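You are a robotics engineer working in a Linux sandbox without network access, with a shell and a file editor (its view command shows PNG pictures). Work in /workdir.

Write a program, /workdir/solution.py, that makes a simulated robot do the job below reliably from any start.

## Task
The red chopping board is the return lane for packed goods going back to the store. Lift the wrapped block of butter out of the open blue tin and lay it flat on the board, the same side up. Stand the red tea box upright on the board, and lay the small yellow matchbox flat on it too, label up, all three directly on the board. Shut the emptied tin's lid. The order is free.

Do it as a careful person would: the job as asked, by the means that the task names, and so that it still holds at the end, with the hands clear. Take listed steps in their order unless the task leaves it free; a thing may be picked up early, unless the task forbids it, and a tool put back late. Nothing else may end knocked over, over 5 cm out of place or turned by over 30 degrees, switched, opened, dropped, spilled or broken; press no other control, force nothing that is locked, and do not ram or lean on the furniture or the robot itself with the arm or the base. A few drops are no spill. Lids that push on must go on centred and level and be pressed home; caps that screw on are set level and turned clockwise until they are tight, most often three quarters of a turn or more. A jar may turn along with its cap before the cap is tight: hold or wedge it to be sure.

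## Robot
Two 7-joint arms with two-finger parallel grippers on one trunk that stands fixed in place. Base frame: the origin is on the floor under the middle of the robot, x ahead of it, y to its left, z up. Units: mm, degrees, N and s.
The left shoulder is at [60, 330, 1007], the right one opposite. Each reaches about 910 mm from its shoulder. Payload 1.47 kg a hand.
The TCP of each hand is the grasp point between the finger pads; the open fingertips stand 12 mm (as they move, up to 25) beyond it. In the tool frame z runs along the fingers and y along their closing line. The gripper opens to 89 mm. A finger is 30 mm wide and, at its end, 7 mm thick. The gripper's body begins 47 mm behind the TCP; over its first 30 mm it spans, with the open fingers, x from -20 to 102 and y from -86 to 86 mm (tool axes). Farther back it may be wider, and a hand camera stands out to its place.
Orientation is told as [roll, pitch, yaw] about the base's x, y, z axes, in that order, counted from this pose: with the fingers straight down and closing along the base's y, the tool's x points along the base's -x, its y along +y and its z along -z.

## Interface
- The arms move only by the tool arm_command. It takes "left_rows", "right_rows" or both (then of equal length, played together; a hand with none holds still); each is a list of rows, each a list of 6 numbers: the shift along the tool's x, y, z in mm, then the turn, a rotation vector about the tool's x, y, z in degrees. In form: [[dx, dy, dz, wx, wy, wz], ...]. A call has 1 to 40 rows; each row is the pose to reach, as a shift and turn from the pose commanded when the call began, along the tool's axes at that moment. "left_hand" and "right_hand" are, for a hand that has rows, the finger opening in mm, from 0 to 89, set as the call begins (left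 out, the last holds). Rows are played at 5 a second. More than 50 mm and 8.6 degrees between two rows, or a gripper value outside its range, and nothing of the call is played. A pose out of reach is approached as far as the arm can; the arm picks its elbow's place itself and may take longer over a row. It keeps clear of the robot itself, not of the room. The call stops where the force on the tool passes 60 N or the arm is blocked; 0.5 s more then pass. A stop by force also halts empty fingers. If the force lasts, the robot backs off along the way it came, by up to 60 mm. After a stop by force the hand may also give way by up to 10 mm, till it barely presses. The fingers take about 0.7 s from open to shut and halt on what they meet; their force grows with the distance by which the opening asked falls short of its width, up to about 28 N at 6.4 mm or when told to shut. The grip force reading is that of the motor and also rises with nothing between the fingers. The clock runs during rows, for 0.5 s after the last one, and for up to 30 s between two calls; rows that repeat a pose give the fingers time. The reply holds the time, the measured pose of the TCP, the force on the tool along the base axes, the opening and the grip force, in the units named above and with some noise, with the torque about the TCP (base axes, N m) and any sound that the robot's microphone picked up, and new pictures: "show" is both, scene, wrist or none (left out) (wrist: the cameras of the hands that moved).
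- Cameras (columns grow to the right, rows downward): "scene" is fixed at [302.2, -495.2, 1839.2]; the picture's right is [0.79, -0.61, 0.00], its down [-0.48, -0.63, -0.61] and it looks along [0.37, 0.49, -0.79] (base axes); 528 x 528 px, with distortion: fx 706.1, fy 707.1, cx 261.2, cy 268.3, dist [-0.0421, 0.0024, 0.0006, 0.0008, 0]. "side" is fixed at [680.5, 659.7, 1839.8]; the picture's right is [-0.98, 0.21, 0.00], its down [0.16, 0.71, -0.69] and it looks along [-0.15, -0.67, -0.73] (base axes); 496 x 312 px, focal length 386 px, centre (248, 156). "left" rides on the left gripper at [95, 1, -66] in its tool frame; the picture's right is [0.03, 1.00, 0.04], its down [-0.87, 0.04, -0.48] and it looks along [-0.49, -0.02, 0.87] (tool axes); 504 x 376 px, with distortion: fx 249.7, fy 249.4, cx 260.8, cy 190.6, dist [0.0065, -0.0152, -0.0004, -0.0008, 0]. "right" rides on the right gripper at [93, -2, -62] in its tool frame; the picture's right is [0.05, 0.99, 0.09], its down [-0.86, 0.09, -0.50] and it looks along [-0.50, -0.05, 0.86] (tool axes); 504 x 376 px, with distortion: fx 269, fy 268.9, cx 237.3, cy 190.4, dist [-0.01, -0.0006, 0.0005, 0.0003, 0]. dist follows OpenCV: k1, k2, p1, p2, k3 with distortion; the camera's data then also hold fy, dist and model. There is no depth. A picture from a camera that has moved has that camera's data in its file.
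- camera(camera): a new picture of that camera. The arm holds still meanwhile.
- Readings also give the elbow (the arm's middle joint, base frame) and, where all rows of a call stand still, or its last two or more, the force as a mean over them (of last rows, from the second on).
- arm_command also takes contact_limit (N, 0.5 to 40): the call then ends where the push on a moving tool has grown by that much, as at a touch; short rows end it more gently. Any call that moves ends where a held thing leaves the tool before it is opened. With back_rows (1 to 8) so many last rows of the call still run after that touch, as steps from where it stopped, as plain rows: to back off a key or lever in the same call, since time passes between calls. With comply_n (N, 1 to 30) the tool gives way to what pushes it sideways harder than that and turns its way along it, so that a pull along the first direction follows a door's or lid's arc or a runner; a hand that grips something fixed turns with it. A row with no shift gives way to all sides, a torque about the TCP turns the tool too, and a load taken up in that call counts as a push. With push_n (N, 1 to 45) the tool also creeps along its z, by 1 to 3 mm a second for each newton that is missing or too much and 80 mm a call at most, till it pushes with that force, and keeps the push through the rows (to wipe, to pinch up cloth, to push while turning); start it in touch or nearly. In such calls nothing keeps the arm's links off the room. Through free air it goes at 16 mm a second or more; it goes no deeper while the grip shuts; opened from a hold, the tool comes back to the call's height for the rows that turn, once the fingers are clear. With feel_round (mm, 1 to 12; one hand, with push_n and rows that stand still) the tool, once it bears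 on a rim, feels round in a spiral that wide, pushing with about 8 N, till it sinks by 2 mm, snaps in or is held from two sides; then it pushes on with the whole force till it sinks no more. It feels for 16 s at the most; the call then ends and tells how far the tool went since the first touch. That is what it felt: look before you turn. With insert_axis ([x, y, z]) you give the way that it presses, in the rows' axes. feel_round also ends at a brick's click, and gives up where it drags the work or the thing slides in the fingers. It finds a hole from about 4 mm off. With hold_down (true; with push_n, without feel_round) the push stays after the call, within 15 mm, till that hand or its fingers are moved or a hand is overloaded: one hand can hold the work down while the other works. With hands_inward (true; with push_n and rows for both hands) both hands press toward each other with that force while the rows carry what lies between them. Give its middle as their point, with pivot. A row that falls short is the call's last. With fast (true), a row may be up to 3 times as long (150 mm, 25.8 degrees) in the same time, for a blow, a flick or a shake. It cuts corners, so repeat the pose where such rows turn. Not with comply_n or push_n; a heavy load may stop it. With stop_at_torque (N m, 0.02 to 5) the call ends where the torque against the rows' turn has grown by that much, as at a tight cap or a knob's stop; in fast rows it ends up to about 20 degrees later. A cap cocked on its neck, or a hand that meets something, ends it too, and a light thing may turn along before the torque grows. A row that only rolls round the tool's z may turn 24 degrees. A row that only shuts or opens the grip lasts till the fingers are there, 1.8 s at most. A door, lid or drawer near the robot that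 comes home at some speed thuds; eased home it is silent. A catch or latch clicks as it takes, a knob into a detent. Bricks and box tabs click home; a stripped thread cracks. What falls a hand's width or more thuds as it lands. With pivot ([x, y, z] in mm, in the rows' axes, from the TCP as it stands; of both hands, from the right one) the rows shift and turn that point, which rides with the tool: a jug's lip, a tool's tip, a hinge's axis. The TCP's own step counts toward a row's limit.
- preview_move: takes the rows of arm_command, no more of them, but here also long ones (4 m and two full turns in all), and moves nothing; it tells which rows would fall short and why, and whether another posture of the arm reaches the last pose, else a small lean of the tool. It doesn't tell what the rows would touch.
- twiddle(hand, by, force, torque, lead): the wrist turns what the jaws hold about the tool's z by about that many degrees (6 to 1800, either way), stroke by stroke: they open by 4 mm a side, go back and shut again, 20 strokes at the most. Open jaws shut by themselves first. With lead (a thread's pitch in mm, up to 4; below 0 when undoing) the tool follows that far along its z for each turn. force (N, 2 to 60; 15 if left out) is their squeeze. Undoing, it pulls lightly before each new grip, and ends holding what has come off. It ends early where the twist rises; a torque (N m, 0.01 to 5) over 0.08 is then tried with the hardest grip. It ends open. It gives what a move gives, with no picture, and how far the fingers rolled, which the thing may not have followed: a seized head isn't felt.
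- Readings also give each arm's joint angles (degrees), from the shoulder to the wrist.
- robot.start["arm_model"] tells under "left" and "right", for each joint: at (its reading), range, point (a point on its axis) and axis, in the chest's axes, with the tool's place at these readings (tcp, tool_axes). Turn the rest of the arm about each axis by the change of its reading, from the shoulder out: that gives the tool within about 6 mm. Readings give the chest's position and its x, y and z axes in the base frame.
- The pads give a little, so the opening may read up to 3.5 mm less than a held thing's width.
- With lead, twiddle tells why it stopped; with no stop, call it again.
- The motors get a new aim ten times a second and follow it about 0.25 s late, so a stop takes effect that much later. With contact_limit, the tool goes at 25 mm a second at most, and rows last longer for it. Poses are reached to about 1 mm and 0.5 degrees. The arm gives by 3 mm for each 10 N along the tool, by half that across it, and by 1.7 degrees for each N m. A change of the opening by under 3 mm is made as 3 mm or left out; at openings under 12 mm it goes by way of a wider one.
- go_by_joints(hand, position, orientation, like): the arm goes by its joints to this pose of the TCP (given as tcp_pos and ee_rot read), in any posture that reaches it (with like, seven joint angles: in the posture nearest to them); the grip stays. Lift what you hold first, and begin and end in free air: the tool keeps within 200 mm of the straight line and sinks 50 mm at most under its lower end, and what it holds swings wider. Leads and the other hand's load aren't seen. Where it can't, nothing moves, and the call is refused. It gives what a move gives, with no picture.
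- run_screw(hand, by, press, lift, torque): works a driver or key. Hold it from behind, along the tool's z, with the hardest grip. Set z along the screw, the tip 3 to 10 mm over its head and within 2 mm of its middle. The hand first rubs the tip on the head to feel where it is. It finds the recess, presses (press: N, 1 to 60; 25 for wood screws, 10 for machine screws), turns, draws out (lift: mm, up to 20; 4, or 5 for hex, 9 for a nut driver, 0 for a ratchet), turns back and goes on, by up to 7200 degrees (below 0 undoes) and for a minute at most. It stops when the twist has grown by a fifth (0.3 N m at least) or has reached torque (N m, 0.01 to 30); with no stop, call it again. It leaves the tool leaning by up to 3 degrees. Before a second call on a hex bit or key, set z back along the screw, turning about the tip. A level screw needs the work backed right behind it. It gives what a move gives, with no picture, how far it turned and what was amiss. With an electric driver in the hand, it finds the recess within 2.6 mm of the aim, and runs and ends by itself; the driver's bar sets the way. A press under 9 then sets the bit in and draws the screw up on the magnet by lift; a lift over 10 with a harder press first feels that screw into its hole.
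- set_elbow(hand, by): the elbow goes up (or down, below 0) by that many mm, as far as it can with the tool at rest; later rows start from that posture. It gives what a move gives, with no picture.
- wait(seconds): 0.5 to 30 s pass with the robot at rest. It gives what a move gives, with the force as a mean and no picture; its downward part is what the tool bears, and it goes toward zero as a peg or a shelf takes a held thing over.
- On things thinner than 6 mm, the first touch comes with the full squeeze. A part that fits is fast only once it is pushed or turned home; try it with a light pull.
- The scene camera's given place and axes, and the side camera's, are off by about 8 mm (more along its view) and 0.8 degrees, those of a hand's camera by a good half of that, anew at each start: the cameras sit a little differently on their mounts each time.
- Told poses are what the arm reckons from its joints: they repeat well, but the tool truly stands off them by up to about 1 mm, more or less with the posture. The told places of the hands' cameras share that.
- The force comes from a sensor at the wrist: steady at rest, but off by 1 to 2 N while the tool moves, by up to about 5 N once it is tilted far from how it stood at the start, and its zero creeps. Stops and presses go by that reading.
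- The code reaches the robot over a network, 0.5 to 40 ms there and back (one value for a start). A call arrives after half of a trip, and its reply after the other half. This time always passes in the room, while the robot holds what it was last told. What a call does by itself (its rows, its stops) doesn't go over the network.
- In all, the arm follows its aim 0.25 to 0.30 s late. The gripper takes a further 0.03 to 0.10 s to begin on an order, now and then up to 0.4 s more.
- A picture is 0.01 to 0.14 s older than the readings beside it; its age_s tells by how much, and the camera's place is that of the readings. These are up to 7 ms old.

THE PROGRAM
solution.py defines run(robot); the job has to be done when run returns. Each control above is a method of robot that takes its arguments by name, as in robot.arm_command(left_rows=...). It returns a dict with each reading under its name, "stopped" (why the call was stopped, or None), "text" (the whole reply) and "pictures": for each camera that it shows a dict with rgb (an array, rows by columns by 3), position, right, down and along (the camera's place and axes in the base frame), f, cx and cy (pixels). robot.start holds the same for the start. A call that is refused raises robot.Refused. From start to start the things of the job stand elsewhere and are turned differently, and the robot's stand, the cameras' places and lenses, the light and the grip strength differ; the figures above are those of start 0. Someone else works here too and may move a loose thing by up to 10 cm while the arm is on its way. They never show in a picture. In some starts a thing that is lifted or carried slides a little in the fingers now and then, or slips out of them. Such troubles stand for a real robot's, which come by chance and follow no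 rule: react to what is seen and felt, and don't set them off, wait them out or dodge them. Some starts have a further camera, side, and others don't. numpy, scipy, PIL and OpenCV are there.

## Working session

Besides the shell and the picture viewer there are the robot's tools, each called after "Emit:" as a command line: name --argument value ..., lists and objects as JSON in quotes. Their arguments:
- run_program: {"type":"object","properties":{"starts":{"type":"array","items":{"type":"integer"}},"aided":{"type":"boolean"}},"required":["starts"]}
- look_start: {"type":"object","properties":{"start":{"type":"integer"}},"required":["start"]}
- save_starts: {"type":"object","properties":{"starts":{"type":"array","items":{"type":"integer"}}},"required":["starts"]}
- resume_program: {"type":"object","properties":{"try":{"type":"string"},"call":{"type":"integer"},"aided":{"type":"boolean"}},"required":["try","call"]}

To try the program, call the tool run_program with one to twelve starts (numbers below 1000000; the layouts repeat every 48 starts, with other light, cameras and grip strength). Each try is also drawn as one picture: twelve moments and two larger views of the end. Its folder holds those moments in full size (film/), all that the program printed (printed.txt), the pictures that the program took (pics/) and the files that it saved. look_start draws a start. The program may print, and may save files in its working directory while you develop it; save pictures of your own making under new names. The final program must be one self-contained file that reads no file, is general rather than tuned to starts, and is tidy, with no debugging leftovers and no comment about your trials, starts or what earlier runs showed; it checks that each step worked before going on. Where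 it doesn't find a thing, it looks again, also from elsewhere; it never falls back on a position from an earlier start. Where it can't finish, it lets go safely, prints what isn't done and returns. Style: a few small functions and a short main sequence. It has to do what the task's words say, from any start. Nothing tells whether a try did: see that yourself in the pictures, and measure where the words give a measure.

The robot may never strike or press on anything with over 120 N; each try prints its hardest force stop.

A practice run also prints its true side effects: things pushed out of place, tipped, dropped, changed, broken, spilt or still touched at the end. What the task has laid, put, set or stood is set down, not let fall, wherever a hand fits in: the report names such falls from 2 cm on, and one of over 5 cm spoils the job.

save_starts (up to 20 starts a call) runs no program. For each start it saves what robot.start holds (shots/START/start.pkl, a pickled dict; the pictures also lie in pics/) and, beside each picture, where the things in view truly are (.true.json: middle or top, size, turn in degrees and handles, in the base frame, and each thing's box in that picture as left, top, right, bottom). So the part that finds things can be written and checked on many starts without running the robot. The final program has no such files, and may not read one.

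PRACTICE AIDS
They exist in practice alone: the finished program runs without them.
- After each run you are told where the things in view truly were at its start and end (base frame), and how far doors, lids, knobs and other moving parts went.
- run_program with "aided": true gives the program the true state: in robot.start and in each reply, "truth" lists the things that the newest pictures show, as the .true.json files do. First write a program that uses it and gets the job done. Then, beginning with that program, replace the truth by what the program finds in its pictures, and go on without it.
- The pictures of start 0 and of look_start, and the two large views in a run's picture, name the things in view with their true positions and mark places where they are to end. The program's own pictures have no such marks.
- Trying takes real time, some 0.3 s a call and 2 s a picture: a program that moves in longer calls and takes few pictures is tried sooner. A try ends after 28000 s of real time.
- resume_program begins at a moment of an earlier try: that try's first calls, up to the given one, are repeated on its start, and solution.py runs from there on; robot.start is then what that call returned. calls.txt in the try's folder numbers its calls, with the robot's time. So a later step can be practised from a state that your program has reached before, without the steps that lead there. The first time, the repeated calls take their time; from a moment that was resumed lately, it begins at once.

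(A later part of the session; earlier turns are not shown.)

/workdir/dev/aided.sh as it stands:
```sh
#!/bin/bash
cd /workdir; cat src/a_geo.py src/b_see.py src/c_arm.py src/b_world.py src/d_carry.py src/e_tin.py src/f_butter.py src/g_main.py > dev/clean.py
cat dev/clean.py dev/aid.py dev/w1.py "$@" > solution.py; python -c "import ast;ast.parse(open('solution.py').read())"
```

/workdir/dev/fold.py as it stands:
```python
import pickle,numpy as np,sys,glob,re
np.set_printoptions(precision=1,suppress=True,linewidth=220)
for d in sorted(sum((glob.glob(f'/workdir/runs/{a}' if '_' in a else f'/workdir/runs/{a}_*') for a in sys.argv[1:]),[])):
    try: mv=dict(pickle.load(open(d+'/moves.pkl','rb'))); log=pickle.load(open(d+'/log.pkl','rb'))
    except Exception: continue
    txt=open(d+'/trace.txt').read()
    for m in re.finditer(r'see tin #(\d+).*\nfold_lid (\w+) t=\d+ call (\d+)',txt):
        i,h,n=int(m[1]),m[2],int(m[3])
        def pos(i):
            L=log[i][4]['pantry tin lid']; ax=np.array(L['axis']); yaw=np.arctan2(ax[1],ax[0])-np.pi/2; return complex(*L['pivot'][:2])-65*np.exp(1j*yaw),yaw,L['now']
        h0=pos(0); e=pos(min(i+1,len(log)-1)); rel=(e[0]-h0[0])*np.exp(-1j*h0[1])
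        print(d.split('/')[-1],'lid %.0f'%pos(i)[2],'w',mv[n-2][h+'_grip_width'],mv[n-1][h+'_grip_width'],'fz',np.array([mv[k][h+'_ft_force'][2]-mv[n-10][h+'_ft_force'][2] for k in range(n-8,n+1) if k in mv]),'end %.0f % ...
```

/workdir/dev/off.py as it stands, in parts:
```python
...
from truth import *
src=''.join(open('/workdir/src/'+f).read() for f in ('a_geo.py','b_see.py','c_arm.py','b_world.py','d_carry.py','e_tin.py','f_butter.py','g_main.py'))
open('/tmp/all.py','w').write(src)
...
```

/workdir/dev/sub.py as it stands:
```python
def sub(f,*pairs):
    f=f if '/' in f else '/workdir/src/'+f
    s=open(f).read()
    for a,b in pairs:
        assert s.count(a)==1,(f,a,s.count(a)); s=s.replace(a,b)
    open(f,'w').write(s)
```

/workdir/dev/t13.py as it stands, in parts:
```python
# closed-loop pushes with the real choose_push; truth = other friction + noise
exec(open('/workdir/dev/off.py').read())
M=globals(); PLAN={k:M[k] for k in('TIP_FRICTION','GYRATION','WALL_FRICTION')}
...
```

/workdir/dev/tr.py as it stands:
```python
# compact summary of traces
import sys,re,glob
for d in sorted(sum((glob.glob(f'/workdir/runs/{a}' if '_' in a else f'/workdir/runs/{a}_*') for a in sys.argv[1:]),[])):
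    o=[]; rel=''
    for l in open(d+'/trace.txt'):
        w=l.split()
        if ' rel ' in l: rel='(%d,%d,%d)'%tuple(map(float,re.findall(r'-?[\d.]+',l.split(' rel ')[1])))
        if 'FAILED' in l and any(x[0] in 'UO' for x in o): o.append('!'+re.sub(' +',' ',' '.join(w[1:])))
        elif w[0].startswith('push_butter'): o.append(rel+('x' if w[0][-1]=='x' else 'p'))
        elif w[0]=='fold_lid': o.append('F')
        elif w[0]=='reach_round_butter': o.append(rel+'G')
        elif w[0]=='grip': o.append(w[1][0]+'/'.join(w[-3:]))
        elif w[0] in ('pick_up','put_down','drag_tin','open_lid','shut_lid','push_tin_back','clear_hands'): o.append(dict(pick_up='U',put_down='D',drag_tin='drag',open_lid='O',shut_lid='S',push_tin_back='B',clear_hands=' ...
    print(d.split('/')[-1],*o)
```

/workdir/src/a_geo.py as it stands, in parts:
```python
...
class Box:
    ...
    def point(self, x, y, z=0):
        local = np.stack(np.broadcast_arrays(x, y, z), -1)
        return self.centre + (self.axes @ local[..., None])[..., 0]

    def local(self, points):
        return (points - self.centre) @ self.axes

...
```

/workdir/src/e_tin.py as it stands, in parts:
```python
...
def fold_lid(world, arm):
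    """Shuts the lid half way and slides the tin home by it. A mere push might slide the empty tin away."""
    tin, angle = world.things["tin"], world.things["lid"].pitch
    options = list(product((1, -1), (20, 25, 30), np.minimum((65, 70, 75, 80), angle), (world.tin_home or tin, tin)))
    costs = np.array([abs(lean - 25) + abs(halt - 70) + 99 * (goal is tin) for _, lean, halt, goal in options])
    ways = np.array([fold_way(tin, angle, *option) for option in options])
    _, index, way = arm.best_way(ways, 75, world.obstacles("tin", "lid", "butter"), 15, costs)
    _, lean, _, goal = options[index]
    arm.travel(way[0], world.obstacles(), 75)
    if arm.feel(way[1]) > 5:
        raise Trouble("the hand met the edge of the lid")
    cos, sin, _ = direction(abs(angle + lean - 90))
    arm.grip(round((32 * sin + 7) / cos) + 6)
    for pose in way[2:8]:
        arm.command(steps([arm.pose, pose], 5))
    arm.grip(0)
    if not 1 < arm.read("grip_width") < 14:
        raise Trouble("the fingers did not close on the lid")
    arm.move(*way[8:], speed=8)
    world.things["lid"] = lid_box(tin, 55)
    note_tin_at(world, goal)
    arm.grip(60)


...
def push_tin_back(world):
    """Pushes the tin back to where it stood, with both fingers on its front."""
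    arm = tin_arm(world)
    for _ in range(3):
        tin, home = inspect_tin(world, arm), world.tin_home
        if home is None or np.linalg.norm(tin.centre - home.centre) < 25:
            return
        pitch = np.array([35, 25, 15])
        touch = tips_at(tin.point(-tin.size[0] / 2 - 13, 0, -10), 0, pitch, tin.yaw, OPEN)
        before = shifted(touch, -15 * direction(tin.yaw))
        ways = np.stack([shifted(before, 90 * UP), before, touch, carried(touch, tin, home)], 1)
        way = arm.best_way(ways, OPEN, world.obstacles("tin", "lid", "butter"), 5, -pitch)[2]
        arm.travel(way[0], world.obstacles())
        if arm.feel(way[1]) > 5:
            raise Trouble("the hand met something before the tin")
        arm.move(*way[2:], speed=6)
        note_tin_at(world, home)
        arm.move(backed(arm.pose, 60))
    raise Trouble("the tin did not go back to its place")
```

```bash
cd /workdir && sed -i 's/        def pos(i):/        if any(k not in mv for k in (n-1,n-2,n-10)): continue\n        def pos(i):/' dev/fold.py && python dev/fold.py '05?' '06?' 074 087 2>&1 | tail -70
```

```text
060_start35 lid 105 w 8.1 8.1 fz [ 0.3  0.5  0.2  0.3  0.5 -0.1  1.3  3.7 -0.1] end -2 2 lid -0
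060_start51 lid 102 w 7.9 7.9 fz [ 7.4 -2.5 -1.8 -2.3 -3.2 -2.1 -1.9 -2.  -2.1] end 8 -2 lid -0
060_start52 lid 102 w 8.2 8.2 fz [ 0.2 -0.1  0.   0.1  0.1  0.1  1.9  3.8  0.1] end -1 2 lid -0
060_start55 lid 101 w 8.1 8.1 fz [ 0.2  0.1 -0.1 -0.2  0.1  0.   2.4  0.8 -0.2] end -33 2 lid -0
060_start57 lid 102 w 8.0 8.0 fz [0.  0.  0.1 0.  0.  0.1 2.4 3.2 0. ] end 0 1 lid -0
063_start64 lid 101 w 8.0 8.0 fz [-0.5  0.2 -0.3 -0.7  0.  -0.3  2.   4.2 -0.3] end -3 2 lid 54
063_start65 lid 101 w 7.9 7.9 fz [ 0.9  1.9  0.6 -0.4 -0.2 -0.4  0.5  3.4 -0.3] end -2 -1 lid -0
063_start68 lid 103 w 8.0 8.0 fz [ 0.4  0.1  0.3 -0.1 -0.5  0.5 -0.2  0.1 -0.5] end -18 1 lid -0
063_start69 lid 102 w 8.0 8.0 fz [ 0.3  2.   3.8  0.1  0.1 -0.2  3.5  6.2 -0.1] end 4 4 lid -0
063_start70 lid 101 w 8.1 8.1 fz [ 0.2  0.   1.3 -0.3  0.1  0.1  0.7  2.9 -0.2] end 2 2 lid -0
063_start71 lid 103 w 7.9 7.9 fz [-0.5  0.   0.1 -0.3 -0.2 -0.1  0.   0.9 -0.3] end 4 3 lid -0
063_start72 lid 102 w 8.0 8.0 fz [-0.3 -0.1 -0.3  0.2  0.2 -0.4  1.2 -0.3 -0.4] end -32 1 lid -0
063_start73 lid 104 w 8.1 8.1 fz [-0.5  0.1  0.3  0.1  0.   0.1  1.7  0.   0. ] end -5 -0 lid -0
063_start75 lid 103 w 8.1 8.1 fz [ 0.4  0.4  0.5  0.4  0.2 -0.2  1.5  1.9  0.6] end -14 2 lid -0
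063_start77 lid 104 w 8.0 8.0 fz [-0.4  0.8 -0.8 -0.6 -0.1  0.2  0.2 -0.5 -0.5] end 5 2 lid -0
063_start81 lid 105 w 8.2 8.2 fz [ 0.   2.1  8.1 13.8  0.4 -0.1  0.  -0.2 -0.1] end -5 -0 lid -0
063_start82 lid 105 w 8.0 8.0 fz [ 0.2 -0.2 -0.3 -0.2 -0.1 -0.2 -0.2  2.1 -0.1] end -3 2 lid -0
074_start50 lid 102 w 8.0 8.0 fz [ 0.   0.1  0.2 -0.1 -0.2  0.1  0.6  2.9 -0.2] end -3 -1 lid -0
074_start53 lid 101 w 8.1 8.1 fz [ 0.7  1.9  1.2  0.2 -0.1 -0.2  0.5  2.4  0.2] end -5 2 lid -0
074_start56 lid 102 w 8.0 8.0 fz [ 0.   2.3  0.8 -0.3  0.3 -0.1 -0.1 -0.1 -0.4] end -2 1 lid -0
074_start59 lid 105 w 8.0 8.0 fz [ 0.3  1.3  9.5  2.1  0.7 -0.3  2.6  4.5 -0.1] end 1 3 lid -0
074_start64 lid 102 w 8.0 8.0 fz [ 0.2  0.2 -0.2 -0.6  0.2  0.1  0.8  3.7 -0.4] end -4 1 lid -0
074_start67 lid 105 w 8.2 8.2 fz [-0.1  0.1 -0.1  0.2 -0.2  0.1  1.6  3.3 -0.1] end -2 -1 lid -0
074_start73 lid 104 w 8.1 8.1 fz [ 0.1 -0.1 -0.3 -0.1 -0.4  0.1  0.   0.1 -0.2] end -17 -1 lid -0
074_start74 lid 104 w 7.9 7.9 fz [ 0.8  2.5  3.   0.  -0.7 -0.2  2.   5.9 -0.5] end 16 -0 lid -0
074_start76 lid 105 w 8.0 8.0 fz [ 0.6  0.2  0.2 -0.1  0.   0.   1.9  4.1  0.1] end -4 1 lid -0
074_start78 lid 105 w 8.0 8.0 fz [ 0.4  0.8  0.8  0.4  0.6  0.3  0.4  0.2 -0.1] end -21 -2 lid -0
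074_start79 lid 105 w 8.0 8.0 fz [ 0.7  2.   6.8 10.4  0.   0.   0.1 -0.1  0.1] end -4 1 lid -0
087_start100 lid 102 w 8.2 8.2 fz [ 0.5  2.3  7.6 11.8 -0.2 -0.1 -0.1  0.  -0.4] end -6 -0 lid -0
087_start101 lid 102 w 8.0 8.0 fz [-0.6 -0.7 -1.5 -1.2 -0.8  0.   0.6  2.3 -0.9] end 0 3 lid -0
087_start103 lid 102 w 8.0 8.0 fz [ 1.   2.1  1.4  0.   0.5 -0.2  0.3  4.   0. ] end -4 -0 lid -0
087_start104 lid 105 w 8.1 8.1 fz [ 1.9  1.6  0.8  0.  -0.4 -0.3  0.2  3.5 -0.1] end -1 -1 lid -0
087_start66 lid 105 w 8.2 8.2 fz [-1.  -1.7 -1.9 -1.4 -1.  -0.3  0.9  2.5 -1.1] end -2 0 lid -0
087_start80 lid 102 w 8.0 8.0 fz [ 2.   2.2  2.6 -0.4  0.2  0.   0.5  2.6 -0.2] end -1 1 lid -0
087_start83 lid 105 w 8.0 8.0 fz [0.8 0.4 1.  0.5 0.6 0.3 1.4 3.4 0.2] end -1 1 lid -0
087_start96 lid 102 w 10.7 10.4 fz [ 0.9  3.   1.4  0.5 -0.2 -0.2  2.3  3.3 -0.1] end 31 -1 lid 42
087_start97 lid 104 w 8.1 8.1 fz [ 0.2  1.6  8.2 -0.2 -0.2  0.  -0.2 -0.1 -0.2] end -7 -6 lid -0
087_start98 lid 102 w 8.0 8.0 fz [ 2.2  3.2  3.6 -0.5 -0.2 -0.1  2.2  4.2 -0.2] end -2 -1 lid -0
087_start99 lid 101 w 8.2 8.2 fz [-0.4 -0.8 -0.8 -1.4 -0.1  0.7  1.5  2.4 -0.5] end 4 -1 lid -0
```

```bash
cd /workdir && cat > /tmp/p.py <<'E'
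import sys; sys.path.insert(0,'/workdir/dev')
from sub import sub
sub('e_tin.py',("""    tin, angle = world.things["tin"], world.things["lid"].pitch
    options = list(product((1, -1), (20, 25, 30), np.minimum((65, 70, 75, 80), angle), (world.tin_home or tin, tin)))
""","""    tin, angle = world.things["tin"], world.things["lid"].pitch
    home = world.tin_home or tin
    almost_home = replace(home, centre=home.point(-10, 0))  # once shut, it can be pushed on but not pulled back
    options = list(product((1, -1), (20, 25, 30), np.minimum((65, 70, 75, 80), angle), (almost_home, tin)))
"""),
("""        if home is None or np.linalg.norm(tin.centre - home.centre) < 25:
""","""        if home is None or home.local(tin.centre)[0] > -25:
"""))
E
python /tmp/p.py && dev/aided.sh && cat dev/off.py dev/t13.py
```

```text
import os; os.environ["OMP_NUM_THREADS"]=os.environ["OPENBLAS_NUM_THREADS"]="1"
import sys,time,multiprocessing as mp; sys.path.insert(0,'/workdir/dev')
from truth import *
src=''.join(open('/workdir/src/'+f).read() for f in ('a_geo.py','b_see.py','c_arm.py','b_world.py','d_carry.py','e_tin.py','f_butter.py','g_main.py'))
open('/tmp/all.py','w').write(src)
exec(compile(src,'/tmp/all.py','exec')); exec(open('/workdir/dev/aid.py').read())
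cv2.setNumThreads(1)
def say(*a): pass
class FArm(Arm):
    pose=None
    def command(s,poses,**o):
        s.pose=poses[-1].copy(); s.world.rows+=len(poses)
    def feel(s,goal,limit=3):
        d=20 if s.load is not None else 0
        s.pose=shifted(goal,UP*d); return d
    def read(s,k): return {'grip_width':s.opening+2,'gripper_force':10,'ft_force':np.zeros(3)}[k]
    def look(s): return None
    def raise_elbow(s): pass
    def grip_force(s): return 11
def mkworld(s):
    class R: pass
    r=R(); r.start=load(s); r.Refused=KeyError; r.start['truth']=list(truth(s).values()); spy=Spy(r); w=World(spy)
    for n in ('board','tin','lid','butter','tea box','matchbox','cup'):
        if spy.box(n) is not None: w.things[n]=spy.box(n)
    b=w.things['board']; b.yaw=w.things['tin'].yaw+wrap(b.yaw-w.things['tin'].yaw,180)
    w.counter=b.centre[2]-6; w.rows=0; poses=[a.pose for a in w.arms]
    w.arms=[FArm(w,'left'),FArm(w,'right')]
    for a,p in zip(w.arms,poses): a.pose=p
    w.locate=lambda *a:0; w.views=[View(p) for p in r.start['pictures'].values()]; w.locate_all(); w.views=[]
    return w
# closed-loop pushes with the real choose_push; truth = other friction + noise
exec(open('/workdir/dev/off.py').read())
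M=globals(); PLAN={k:M[k] for k in('TIP_FRICTION','GYRATION','WALL_FRICTION')}
if len(sys.argv)>2: exec(open(sys.argv[2]).read())
print(len(strokes()[0]))
W={}
def go(n):
    r=np.random.default_rng(n); box=Box(0*UP,0,SIZES['tin'])
    while 1:
        p=r.uniform([-24,-24,-90],[24,24,90])
        if np.hypot(*p[:2])<24 and inset(Box(np.r_[p[:2],0],p[2],SIZES['butter']),box)>4 and abs(abs(p[2])-38)>10: break
    p[2]=np.radians(p[2]); s=[18,11,31,2,19,5][n%6]
    if s not in W:
        w=W[s]=mkworld(s); w.tin_home=w.things['tin']; w.arm=min(w.arms,key=lambda a:np.linalg.norm(w.tin_home.centre-a.shoulder))
        for k in('tea box','matchbox'): w.things.pop(k)
        note_tin_at(w,work_place(w,w.arm)); w.things['lid']=lid_box(w.things['tin'],102)
    w=W[s]; tin=w.things['tin']; TRUE=dict(TIP_FRICTION=r.uniform(.1,.5),GYRATION=r.uniform(44,60),WALL_FRICTION=r.uniform(.25,.7)); out=[]; blocked=[]
    def put(p): w.things['butter']=Box(tin.point(p[0],p[1],-28),tin.yaw+np.degrees(p[2]),SIZES['butter'])
    for k in range(15):
        out.append('(%.0f,%.0f,%.0f)'%(p[0],p[1],wrap(np.degrees(p[2]),180))); put(p+r.normal(0,1,3)*[.7,.7,.012])
        if any(next(butter_ways(w,w.arm,o,3),None) is not None for o in(64,)): break
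        M.update(PLAN); _pp=plan_push; got=[]
        def spy(place,tips): i,sh=_pp(place,tips); got.append((tips[i],sh)); return i,sh
        M['plan_push']=spy
        try: o,way=choose_push(w,w.arm,blocked)
        except Trouble: return 20,''.join(out)
        finally: M['plan_push']=_pp
        if r.random()<0.1: blocked.append(way[0]); out.append('x'); continue
        M.update(TRUE); T,sh=got[0]; p=roll_out(p[None],T[None]+r.normal(0,.7,2)@[1,1j])[0,round(sh*16)-1]
    return k,''.join(out)
t=time.time()
with mp.Pool(2) as pool: R=pool.map(go,range(int(sys.argv[1])))
print(np.bincount([k for k,o in R]),'mean %.2f'%np.mean([k for k,o in R]),'%.0fs'%(time.time()-t)); print(*[o for k,o in R if k>7],sep='\n')
```

Emit:
run_program --starts '[105,106,107,108,109,110,111,112,113,114,115,116]' --aided true

```text
start 105: the program ran to its end; ended at 370 s after 170 calls; force stops 0; side effects: none; picture: runs/088_start105/film.png
truly, at the start (base frame, mm): butter middle [709.0, -240.0, 921.0], turned -30.0 degrees; chopping board middle [805.0, 90.0, 905.0], turned 179.0 degrees; tea box middle [510.0, -53.0, 959.0], turned -129.0 degrees; matchbox middle [522.0, 120.0, 907.0], turned -37.0 degrees; pantry tin lid middle [766.0, -248.0, 1066.0], turned to 77.0 degrees (shut 0.0, open 105.0); matchbox tray middle [522.0, 120.0, 905.0], slid to 0.0 (shut 0.0, open 38.0)
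truly, at the end (base frame, mm): butter middle [767.0, -12.0, 929.0], turned 179.0 degrees; chopping board middle [805.0, 90.0, 905.0], turned 179.0 degrees; tea box middle [786.0, 214.0, 971.0], turned -1.0 degrees; matchbox middle [769.0, 78.0, 919.0], turned -1.0 degrees; pantry tin lid middle [708.0, -231.0, 1004.0], turned to -0.0 degrees (shut 0.0, open 105.0); mate cup middle [674.0, 434.0, 947.0], turned -154.0 degrees; pantry tin middle [708.0, -232.0, 949.0], turned -102.0 degrees
truly, parts that move: pantry tin lid turns from 0 (shut) to 105 (open) degrees: 77 at the start, -0 to 101.5 on the way, -0 at the end; matchbox tray slides from 0 (shut) to 38 (open) mm: 0 at the start, 0 to 0 on the way, 0 at the end
Done.
t=370 calls 170

start 106: the program ran to its end; ended at 461 s after 202 calls; force stops 0; side effects: none; picture: runs/088_start106/film.png
truly, at the start (base frame, mm): butter middle [698.0, -265.0, 928.0], turned 166.0 degrees; chopping board middle [774.0, 3.0, 912.0], turned 170.0 degrees; tea box middle [544.0, 78.0, 966.0], turned -165.0 degrees; matchbox middle [553.0, 208.0, 914.0], turned 144.0 degrees; pantry tin lid middle [776.0, -289.0, 1072.0], turned to 100.2 degrees (shut 0.0, open 105.0); matchbox tray middle [553.0, 208.0, 911.0], slid to 0.0 (shut 0.0, open 38.0)
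truly, at the end (base frame, mm): 
truly, parts that move: pantry tin lid turns from 0 (shut) to 105 (open) degrees: 100.2 at the start, -0 to 105 on the way, -0 at the end; matchbox tray slides from 0 (shut) to 38 (open) mm: 0 at the start, 0 to 0 on the way, 0 at the end; gas cooker oven knob turns from 0 (shut) to 210 (open) degrees: 0 at the start, 0 to 0 on the way, 0 at the end
Done.
t=461 calls 202

start 107: the program ran to its end; ended at 703 s after 314 calls; force stops 0; side effects: none; picture: runs/088_start107/film.png
truly, at the start (base frame, mm): butter middle [717.0, -239.0, 918.0], turned -110.0 degrees; chopping board middle [818.0, 81.0, 902.0], turned 173.0 degrees; tea box middle [573.0, 65.0, 956.0], turned 86.0 degrees; matchbox middle [562.0, 355.0, 904.0], turned -165.0 degrees; pantry tin lid middle [797.0, -248.0, 1064.0], turned to 87.4 degrees (shut 0.0, open 105.0)
truly, at the end (base frame, mm): butter middle [775.0, -10.0, 926.0], turned 174.0 degrees; chopping board middle [822.0, 81.0, 902.0], turned 174.0 degrees; tea box middle [814.0, 209.0, 968.0], turned 174.0 degrees; matchbox middle [785.0, 77.0, 916.0], turned 174.0 degrees; pantry tin lid middle [737.0, -229.0, 1001.0], turned to -0.0 degrees (shut 0.0, open 105.0); mate cup middle [683.0, 408.0, 944.0], turned -136.0 degrees
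truly, parts that move: pantry tin lid turns from 0 (shut) to 105 (open) degrees: 87.4 at the start, -0 to 102.6 on the way, -0 at the end; matchbox tray slides from 0 (shut) to 38 (open) mm: 0 at the start, 0 to 0 on the way, 0 at the end; gas cooker oven knob turns from 0 (shut) to 210 (open) degrees: -0 at the start, -0 to -0 on the way, -0 at the end; gas cooker small ring knob turns from 0 (shut) to 160 (open) degrees: -0 at the start, -0 to -0 on the way, -0 at the end
bring_to_board: the tea box is not to be seen
bring_to_board: stopped in row 14 (right hand): the held thing left the tool; the commanded pose is now the measured one
bring_to_board: stopped in row 8 (left hand): the held thing left the tool; the commanded pose is now the measured one
Done.
t=703 calls 314

start 108: the program ran to its end; ended at 586 s after 248 calls; force stops 0; side effects: none; picture: runs/088_start108/film.png
truly, at the start (base frame, mm): butter middle [710.0, -97.0, 928.0], turned 4.0 degrees; chopping board middle [741.0, 224.0, 912.0], turned 175.0 degrees; tea box middle [541.0, -25.0, 966.0], turned -67.0 degrees; matchbox middle [447.0, 294.0, 914.0], turned 89.0 degrees; pantry tin lid middle [767.0, -105.0, 1073.0], turned to 80.8 degrees (shut 0.0, open 105.0); matchbox tray middle [447.0, 294.0, 912.0], slid to 0.0 (shut 0.0, open 38.0)
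truly, at the end (base frame, mm): butter middle [687.0, 122.0, 936.0], turned 174.0 degrees; chopping board middle [741.0, 224.0, 912.0], turned 175.0 degrees; tea box middle [728.0, 342.0, 978.0], turned -5.0 degrees; matchbox middle [702.0, 209.0, 926.0], turned -5.0 degrees; pantry tin lid middle [696.0, -116.0, 1011.0], turned to -0.0 degrees (shut 0.0, open 105.0); mate cup middle [476.0, 575.0, 954.0], turned 161.0 degrees; coffee cup middle [785.0, 393.0, 1401.0], turned -145.0 degrees; matchbox tray middle [702.0, 209.0, 924.0], slid to 0.0 (shut 0.0, open 38.0)
truly, parts that move: pantry tin lid turns from 0 (shut) to 105 (open) degrees: 80.8 at the start, -0 to 102.7 on the way, -0 at the end; matchbox tray slides from 0 (shut) to 38 (open) mm: 0 at the start, 0 to 0 on the way, 0 at the end
bring_to_board: stopped in row 16 (right hand): the held thing left the tool; the commanded pose is now the measured one
bring_to_board: the butter is not to be seen
Done.
t=586 calls 248

start 109: the program ran to its end; ended at 348 s after 162 calls; force stops 0; side effects: none; picture: runs/088_start109/film.png
truly, at the start (base frame, mm): butter middle [674.0, -276.0, 929.0], turned 151.0 degrees; chopping board middle [748.0, 35.0, 913.0], turned 168.0 degrees; tea box middle [513.0, -159.0, 967.0], turned -16.0 degrees; matchbox middle [531.0, 235.0, 915.0], turned -149.0 degrees; pantry tin lid middle [734.0, -252.0, 1074.0], turned to 81.3 degrees (shut 0.0, open 105.0); matchbox tray middle [531.0, 235.0, 912.0], slid to 0.0 (shut 0.0, open 38.0)
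truly, at the end (base frame, mm): 
truly, parts that move: pantry tin lid turns from 0 (shut) to 105 (open) degrees: 81.3 at the start, -0 to 101.7 on the way, -0 at the end; matchbox tray slides from 0 (shut) to 38 (open) mm: 0 at the start, 0 to 0 on the way, 0 at the end; gas cooker oven knob turns from 0 (shut) to 210 (open) degrees: -0 at the start, -0 to -0 on the way, -0 at the end
Done.
t=348 calls 162

start 110: the program ran to its end; ended at 408 s after 186 calls; force stops 0; side effects: none; picture: runs/088_start110/film.png
truly, at the start (base frame, mm): butter middle [485.0, -540.0, 927.0], turned -107.0 degrees; chopping board middle [718.0, -356.0, 911.0], turned 130.0 degrees; tea box middle [551.0, -208.0, 965.0], turned -119.0 degrees; matchbox middle [610.0, -108.0, 913.0], turned 66.0 degrees; pantry tin lid middle [523.0, -593.0, 1073.0], turned to 93.0 degrees (shut 0.0, open 105.0)
truly, at the end (base frame, mm): 
truly, parts that move: pantry tin lid turns from 0 (shut) to 105 (open) degrees: 93 at the start, -0 to 101.5 on the way, -0 at the end; matchbox tray slides from 0 (shut) to 38 (open) mm: 0 at the start, 0 to 0 on the way, 0 at the end; gas cooker oven knob turns from 0 (shut) to 210 (open) degrees: -0 at the start, -0 to -0 on the way, -0 at the end
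Done.
t=408 calls 186

start 111: the program ran to its end; ended at 547 s after 252 calls; force stops 0; side effects: none; picture: runs/088_start111/film.png
truly, at the start (base frame, mm): butter middle [667.0, -212.0, 919.0], turned 175.0 degrees; chopping board middle [735.0, 119.0, 903.0], turned 174.0 degrees; tea box middle [480.0, -19.0, 957.0], turned -180.0 degrees; matchbox middle [543.0, 235.0, 905.0], turned -54.0 degrees; pantry tin lid middle [732.0, -194.0, 1065.0], turned to 91.8 degrees (shut 0.0, open 105.0); matchbox tray middle [543.0, 235.0, 903.0], slid to 0.0 (shut 0.0, open 38.0)
truly, at the end (base frame, mm): 
truly, parts that move: pantry tin lid turns from 0 (shut) to 105 (open) degrees: 91.8 at the start, -0 to 102.2 on the way, -0 at the end; matchbox tray slides from 0 (shut) to 38 (open) mm: 0 at the start, 0 to 0 on the way, 0 at the end
bring_to_board: stopped in row 18 (right hand): the held thing left the tool; the commanded pose is now the measured one
bring_to_board: the butter did not come along
Done.
t=547 calls 252

start 112: the program ran to its end; ended at 377 s after 174 calls; force stops 0; side effects: none; picture: runs/088_start112/film.png
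truly, at the start (base frame, mm): butter middle [725.0, -187.0, 920.0], turned -29.0 degrees; chopping board middle [774.0, 144.0, 904.0], turned -178.0 degrees; tea box middle [528.0, -131.0, 958.0], turned -94.0 degrees; matchbox middle [482.0, 338.0, 906.0], turned -144.0 degrees; pantry tin lid middle [788.0, -173.0, 1065.0], turned to 81.9 degrees (shut 0.0, open 105.0); matchbox tray middle [482.0, 338.0, 904.0], slid to 0.0 (shut 0.0, open 38.0)
truly, at the end (base frame, mm): butter middle [758.0, 39.0, 928.0], turned -13.0 degrees; chopping board middle [775.0, 143.0, 904.0], turned -178.0 degrees; tea box middle [750.0, 264.0, 970.0], turned 3.0 degrees; matchbox middle [741.0, 129.0, 918.0], turned 167.0 degrees; pantry tin lid middle [737.0, -177.0, 1003.0], turned to -0.0 degrees (shut 0.0, open 105.0); mate cup middle [490.0, 463.0, 946.0], turned 143.0 degrees; coffee cup middle [803.0, 303.0, 1393.0], turned -144.0 degrees; kettle lid middle [546.0, 694.0, 1048.0], turned -174.0 degrees
truly, parts that move: pantry tin lid turns from 0 (shut) to 105 (open) degrees: 81.9 at the start, -0 to 102.5 on the way, -0 at the end; matchbox tray slides from 0 (shut) to 38 (open) mm: 0 at the start, 0 to 0 on the way, 0 at the end; gas cooker oven knob turns from 0 (shut) to 210 (open) degrees: 0 at the start, 0 to 0 on the way, 0 at the end; gas cooker small ring knob turns from 0 (shut) to 160 (open) degrees: 0 at the start, 0 to 0 on the way, 0 at the end
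Done.
t=377 calls 174

start 113: the program ran to its end; ended at 366 s after 171 calls; force stops 0; side effects: none; picture: runs/088_start113/film.png
truly, at the start (base frame, mm): butter middle [710.0, -198.0, 928.0], turned -155.0 degrees; chopping board middle [662.0, 195.0, 912.0], turned -175.0 degrees; tea box middle [522.0, -156.0, 966.0], turned -51.0 degrees; matchbox middle [475.0, 299.0, 914.0], turned 81.0 degrees; pantry tin lid middle [785.0, -227.0, 1073.0], turned to 97.3 degrees (shut 0.0, open 105.0); matchbox tray middle [475.0, 299.0, 911.0], slid to 0.0 (shut 0.0, open 38.0)
truly, at the end (base frame, mm): butter middle [644.0, 85.0, 936.0], turned -11.0 degrees; chopping board middle [663.0, 195.0, 912.0], turned -176.0 degrees; tea box middle [627.0, 309.0, 978.0], turned 4.0 degrees; matchbox middle [622.0, 189.0, 926.0], turned -11.0 degrees; pantry tin lid middle [701.0, -213.0, 1010.0], turned to -0.0 degrees (shut 0.0, open 105.0); mate cup middle [485.0, 432.0, 953.0], turned 167.0 degrees; kettle lid middle [543.0, 673.0, 1056.0], turned -174.0 degrees; matchbox tray middle [622.0, 189.0, 923.0], slid to 0.0 (shut 0.0, open 38.0); coffee cup middle [796.0, 278.0, 1401.0], turned -144.0 degrees; pantry tin middle [702.0, -213.0, 956.0], turned -100.0 degrees; stove kettle middle [545.0, 699.0, 1025.0], turned -94.0 degrees
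truly, parts that move: pantry tin lid turns from 0 (shut) to 105 (open) degrees: 97.3 at the start, -0 to 102.6 on the way, -0 at the end; matchbox tray slides from 0 (shut) to 38 (open) mm: 0 at the start, 0 to 0 on the way, 0 at the end; gas cooker oven knob turns from 0 (shut) to 210 (open) degrees: 0 at the start, 0 to 0 on the way, 0 at the end; gas cooker small ring knob turns from 0 (shut) to 160 (open) degrees: 0 at the start, 0 to 0 on the way, 0 at the end
Done.
t=366 calls 171

start 114: the program ran to its end; ended at 543 s after 236 calls; force stops 0; side effects: none; picture: runs/088_start114/film.png
truly, at the start (base frame, mm): butter middle [735.0, -210.0, 914.0], turned 86.0 degrees; chopping board middle [783.0, 133.0, 898.0], turned -174.0 degrees; tea box middle [565.0, -123.0, 952.0], turned -39.0 degrees; matchbox middle [499.0, 327.0, 900.0], turned 119.0 degrees; pantry tin lid middle [786.0, -237.0, 1059.0], turned to 79.9 degrees (shut 0.0, open 105.0)
truly, at the end (base frame, mm): butter middle [755.0, 30.0, 922.0], turned 7.0 degrees; chopping board middle [784.0, 133.0, 898.0], turned -174.0 degrees; tea box middle [741.0, 254.0, 964.0], turned 7.0 degrees; matchbox middle [741.0, 117.0, 912.0], turned 6.0 degrees; pantry tin lid middle [722.0, -216.0, 997.0], turned to -0.0 degrees (shut 0.0, open 105.0); mate cup middle [581.0, 416.0, 940.0], turned -146.0 degrees; pantry tin middle [723.0, -216.0, 942.0], turned -108.0 degrees
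truly, parts that move: pantry tin lid turns from 0 (shut) to 105 (open) degrees: 79.9 at the start, -0 to 105 on the way, -0 at the end; matchbox tray slides from 0 (shut) to 38 (open) mm: 0 at the start, 0 to 0 on the way, 0 at the end; gas cooker oven knob turns from 0 (shut) to 210 (open) degrees: -0 at the start, -0 to -0 on the way, -0 at the end
Done.
t=543 calls 236

start 115: the program ran to its end; ended at 465 s after 212 calls; force stops 0; side effects: none; picture: runs/088_start115/film.png
truly, at the start (base frame, mm): butter middle [497.0, -554.0, 922.0], turned -138.0 degrees; chopping board middle [725.0, -361.0, 906.0], turned 147.0 degrees; tea box middle [436.0, -308.0, 960.0], turned 86.0 degrees; matchbox middle [721.0, -62.0, 908.0], turned -172.0 degrees; pantry tin lid middle [543.0, -611.0, 1065.0], turned to 103.7 degrees (shut 0.0, open 105.0)
truly, at the end (base frame, mm): 
truly, parts that move: pantry tin lid turns from 0 (shut) to 105 (open) degrees: 103.7 at the start, -0 to 105 on the way, -0 at the end; matchbox tray slides from 0 (shut) to 38 (open) mm: 0 at the start, 0 to 0 on the way, 0 at the end; gas cooker oven knob turns from 0 (shut) to 210 (open) degrees: 0 at the start, 0 to 0 on the way, 0 at the end; gas cooker small ring knob turns from 0 (shut) to 160 (open) degrees: 0 at the start, 0 to 0 on the way, 0 at the end
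Done.
t=465 calls 212

start 116: the program ran to its end; ended at 399 s after 186 calls; force stops 0; side effects: none; picture: runs/088_start116/film.png
truly, at the start (base frame, mm): butter middle [640.0, -231.0, 931.0], turned 135.0 degrees; chopping board middle [760.0, 88.0, 915.0], turned 167.0 degrees; tea box middle [517.0, 13.0, 969.0], turned 92.0 degrees; matchbox middle [721.0, 413.0, 917.0], turned -99.0 degrees; pantry tin lid middle [725.0, -230.0, 1075.0], turned to 97.6 degrees (shut 0.0, open 105.0)
truly, at the end (base frame, mm): 
truly, parts that move: pantry tin lid turns from 0 (shut) to 105 (open) degrees: 97.6 at the start, -0 to 101.5 on the way, -0 at the end; matchbox tray slides from 0 (shut) to 38 (open) mm: 0 at the start, 0 to 0 on the way, 0 at the end; gas cooker oven knob turns from 0 (shut) to 210 (open) degrees: 0 at the start, 0 to 0 on the way, 0 at the end
Done.
t=399 calls 186
```

```bash
cd /workdir; python dev/tr.py 088; python dev/fold.py 088; grep -h BAD runs/08[78]_*/trace.txt; cat > dev/ends.py <<'E'
# sheet of the end views
import sys,glob,cv2,numpy as np
ims=[]
for d in sorted(sum((glob.glob(f'/workdir/runs/{a}' if '_' in a else f'/workdir/runs/{a}_*') for a in sys.argv[1:]),[])):
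    f=cv2.imread(d+'/film.png')
    if f is None: continue
    im=f[600:,120:520].copy(); cv2.putText(im,d.split('_')[-1],(5,25),0,0.8,(0,255,255),2); ims.append(im)
ims+=[0*ims[0]]*(-len(ims)%4)
cv2.imwrite('/tmp/ends.png',np.vstack([np.hstack(ims[i:i+4]) for i in range(0,len(ims),4)]))
E
python dev/ends.py 088
```

```text
088_start105 t67/69.2/9.7 U D m35/38.0/18.3 U D drag O (-5,-4,-17)p (2,11,-32)G b49/50.8/10.5 D b49/51.2/9.5 U D F S B CLEAR156 CLEAR170
088_start106 t67/69.6/9.7 U D m35/38.0/18.7 U D drag O (-3,13,-6)p (-3,-16,-9)p (4,13,-22)p (-3,-3,-36)G b49/51.5/11.6 D b49/51.5/12.5 U D F S B CLEAR187 CLEAR202
088_start107 CLEAR29 t67/69.6/6.3 U D m35/38.0/18.7 U D drag O (-17,-6,82)p (-9,-7,79)p (-17,-5,71)p (-11,-7,65)p drag (-2,-14,54)p (3,-16,48)p (-2,-11,44)G b47/50.5/9.6 CLEAR195 b47/50.5/10.0 U CLEAR230 b49/54.1/13.4 U D F S B CLEAR299 CLEAR314
088_start108 t67/69.4/8.4 U D m35/38.1/19.0 U D drag O (1,17,-4)p (6,16,-5)p (5,12,-4)p (1,-15,-8)p (5,7,-20)p (-3,-16,-31)G b49/53.8/13.4 CLEAR149 !butter FAILED 0.33 CLEAR173 b49/53.8/13.7 U D F S B CLEAR233 CLEAR248
088_start109 t67/69.7/9.2 U D m35/38.0/18.6 U D drag O (-5,-15,-37)G b49/52.0/14.3 D b49/52.4/13.3 U D F S B CLEAR147 CLEAR162
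088_start110 t67/68.7/5.3 U D m35/38.0/18.4 U D drag O (5,12,-64)p (-11,-1,-57)p (-1,3,-48)G b49/51.9/10.9 D b49/51.9/10.9 U D F S B CLEAR172 CLEAR186
088_start111 m33/38.0/21.4 U D t67/69.2/4.4 U D drag O (5,-20,-2)p (4,-7,-8)p (4,16,-29)G b47/50.7/9.0 CLEAR130 b47/50.7/9.9 CLEAR165 b46/50.4/10.0 U D F S B CLEAR237 CLEAR252
088_start112 t67/69.6/5.9 U D m35/37.9/18.9 U D drag O (-4,-14,-28)G b47/50.9/11.0 D b47/50.4/10.4 U D F S B CLEAR160 CLEAR174
088_start113 m35/38.1/18.6 U D t67/69.1/5.3 U D drag O (-3,16,34)G b49/51.3/9.8 D b49/51.3/10.3 U D F S B CLEAR155 CLEAR171
088_start114 t67/68.3/3.4 U D m35/38.0/18.1 U D drag O (0,11,-76)p (-16,6,-69)p (-15,14,-68)p (-3,14,-62)x (-3,14,-62)p (3,15,-55)p (-5,9,-48)p (1,13,-40)G b49/53.1/12.0 D b49/53.1/11.8 U D F S B CLEAR222 CLEAR236
088_start115 m35/37.8/18.0 U D t67/69.0/6.4 U D drag O (11,18,79)p (0,16,71)p (11,12,61)p (-2,17,48)p (4,12,41)G b49/51.5/7.7 D b47/50.3/10.9 U D F S B CLEAR195 CLEAR212
088_start116 t67/69.6/6.0 U D m35/38.1/17.9 U D drag O (-8,11,-50)p (0,18,-40)G b47/50.0/8.6 D b47/50.0/8.1 U D F S B CLEAR172 CLEAR186
088_start105 lid 102 w 8.0 8.0 fz [ 1.2  3.8 -0.3 -0.2 -0.4 -0.4  3.1  5.7 -0.4] end -7 4 lid -0
088_start106 lid 105 w 7.9 7.9 fz [ 0.2  0.  -0.3 -0.5 -0.1  0.1  0.8  0.1 -0.2] end -34 -1 lid -0
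088_start107 lid 103 w 7.9 7.9 fz [ 0.1  0.4  0.3 -0.7 -0.1 -0.1  0.4  2.7 -0.1] end 1 7 lid -0
088_start108 lid 103 w 8.0 8.0 fz [ 0.1  0.  -0.1 -0.3  0.1 -0.1  0.1  2.1 -0.1] end -14 1 lid -0
088_start109 lid 102 w 8.1 8.1 fz [0.5 1.5 1.2 0.1 0.3 0.2 2.4 4.  0.1] end -10 1 lid -0
088_start110 lid 102 w 8.1 8.1 fz [ 0.4 -0.1  0.1 -0.2 -0.1 -0.3  1.   0.5 -0.3] end -40 1 lid -0
088_start111 lid 102 w 8.1 8.1 fz [ 0.   0.5  0.7 -0.2 -0.5 -0.5  0.   3.4  0. ] end -8 5 lid -0
088_start112 lid 102 w 10.3 10.1 fz [ 1.   3.2  7.3  0.  -0.1  0.2  4.4  7.3  0.1] end 8 -3 lid -0
088_start113 lid 103 w 8.1 8.1 fz [ 0.7  2.1  8.6 12.5 -0.5 -0.2 -0.2 -0.1 -0.3] end -8 2 lid -0
088_start114 lid 105 w 7.9 7.9 fz [ 0.5  0.2  0.3  0.2 -0.4 -0.1  0.5  2.8  0. ] end -10 1 lid -0
088_start115 lid 105 w 8.2 8.2 fz [-0.1  0.3  0.  -0.1 -0.3 -0.2  0.   2.5 -0.1] end -11 1 lid -0
088_start116 lid 102 w 8.1 8.1 fz [0.6 0.6 0.3 0.1 0.3 0.1 1.7 4.4 0. ] end -9 3 lid -0
   see board #33 s1.00 moved 5 err [-6.  -7.7 -0.4] -0.0 BAD
   see board #9 s0.65 moved 0 err [-5.7 -8.4  8. ] -0.0 BAD
   see matchbox #11 s0.92 moved 0 err [-7.3 -3.7  8. ] 0.5 BAD
   see board #11 s0.95 moved 0 err [-5.6 -8.7  8. ] -0.0 BAD
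   see matchbox #11 s1.22 moved 0 err [-7.2 -3.6  8. ] 0.5 BAD
   see butter #11 s0.71 moved 0 err [-9.6 -5.2  8. ] 3.3 BAD rel [ -0.  -15.1] -4
   see board #11 s1.10 moved 10 err [ -1.1 -10.1  -0.8] 0.2 BAD
   see tea box #13 s0.80 moved 69 err [ 38.3 -55.6  -0.8] 1.6 BAD
   see tea box #14 s1.18 moved 4 err [ 40.3 -58.4  -0.8] 1.8 BAD
   see tea box #15 s0.65 moved 1 err [ 40.  -59.2  -0.8] 1.6 BAD
   see tea box #16 s1.03 moved 16 err [232.6 393.   11.2] 76.6 BAD
   see matchbox #19 s1.23 moved 2 err [ 160.9 -281.7   11.2] 78.7 BAD
   see butter #28 s1.21 moved 2 err [165.6   3.6  11.2] -59.2 BAD
   see board #37 s1.07 moved 4 err [  0.7 -11.   -0.8] -0.4 BAD
   see board #39 s1.08 moved 1 err [  1.2 -11.1  -0.8] -0.5 BAD
   see tin #8 s0.89 moved 0 err [ -2.8 -21.4   3. ] -1.1 lid 102/101 BAD
   see butter #26 s1.22 moved 1 err [165.9  11.7  11.7] -15.9 BAD
   see butter #11 s0.90 moved 0 err [-12.5  -9.6  -3. ] 2.0 BAD rel [-29.   -2.4] 73
   see tea box #13 s0.67 moved 94 err [56.1 71.1 -0.5] -3.3 BAD
   see tea box #14 s1.19 moved 4 err [57.7 72.7 -0.5] -2.3 BAD
   see tea box #15 s0.66 moved 3 err [55.1 72.5 -0.5] -2.0 BAD
   see matchbox #11 s0.95 moved 0 err [ 5.6 -9.9  2. ] 0.5 BAD
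   see matchbox #11 s1.25 moved 0 err [  5.8 -10.    2. ] 0.5 BAD
   see tin #11 s1.08 moved 2 err [5.2 6.1 0.2] -0.6 lid 98/104 BAD
   see board #11 s1.16 moved 2 err [ 1.3 -8.   0.2] 0.3 BAD
   see matchbox #11 s1.25 moved 2 err [ 5.5 -9.   0.2] 0.4 BAD
   see matchbox #11 s0.94 moved 0 err [ 8.3  1.2 -6. ] -0.2 BAD
   see matchbox #11 s1.23 moved 0 err [ 8.5  1.1 -6. ] -0.2 BAD
   see matchbox #11 s1.22 moved 6 err [ 8.3  6.3 -0.8] 0.4 BAD
   see matchbox #21 s1.22 moved 3 err [ 7.9  9.  -0.8] 0.3 BAD
   see matchbox #21 s1.23 moved 1 err [ 7.8  9.5 -0.8] 0.5 BAD
   see board #55 s1.04 moved 2 err [ 5.1  6.8 -0.8] 0.2 BAD
   see tin #8 s0.77 moved 0 err [10.1  3.7 -6. ] 0.3 lid 75/81 BAD
   see tin #11 s1.07 moved 0 err [10.3  3.6 -6. ] 0.1 lid 78/81 BAD
   see matchbox #17 s1.25 moved 0 err [ 173.2 -207.6   11.4] -42.4 BAD
   see butter #24 s1.22 moved 1 err [157.   14.9  11.4] -44.7 BAD
   see tin #8 s0.74 moved 0 err [ 6.2 -8.3 -5. ] 0.7 lid 94/93 BAD
   see tin #11 s1.12 moved 1 err [ 5.2 -7.9 -5. ] 0.6 lid 66/93 BAD
   see tea box #16 s0.75 moved 94 err [24.5 84.2  0.6] -4.0 BAD
   see tea box #17 s1.11 moved 3 err [25.3 86.5  0.6] -3.9 BAD
   see tea box #18 s0.64 moved 3 err [24.8 84.3  0.6] -3.7 BAD
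   see tin #11 s1.17 moved 3 err [ 8.2  0.3 -0.2] -0.1 lid 77/82 BAD
   see butter #11 s0.97 moved 3 err [ 9.6  0.  -0.2] -0.8 BAD rel [ -3.4 -13.9] -29
   see board #33 s1.08 moved 4 err [ 6.4  4.9 -0.2] 0.4 BAD
   see board #35 s1.08 moved 0 err [ 6.6  5.  -0.2] 0.4 BAD
   see tin #8 s0.85 moved 0 err [  3.1 -18.   -6. ] 2.4 lid 95/97 BAD
   see tin #11 s1.06 moved 16 err [ 7.9 -6.2 -6. ] 0.4 lid 89/97 BAD
   see tin #8 s0.86 moved 0 err [-14.5  -8.2   0. ] -0.8 lid 105/104 BAD
   see tin #11 s1.12 moved 2 err [ 7.5  4.2 -0.4] 1.1 lid 100/104 BAD
   see board #37 s1.04 moved 2 err [ 5.8  7.  -0.4] -0.3 BAD
   see board #9 s0.84 moved 0 err [ 9.  -0.5 -9. ] -0.3 BAD
   see matchbox #11 s0.90 moved 0 err [11.  -0.5 -9. ] 0.1 BAD
   see board #11 s1.14 moved 1 err [ 9.1 -0.3 -9. ] -0.2 BAD
   see matchbox #11 s1.20 moved 0 err [10.8 -0.5 -9. ] 0.2 BAD
   see tea box #14 s0.95 moved 3 err [251.8 196.2  11.7] 75.3 BAD
   see matchbox #17 s1.24 moved 1 err [  -0.7 -330.5  -16.3] 85.9 BAD
   see butter #25 s1.18 moved 1 err [163.3  15.7  11.7] -45.2 BAD
```

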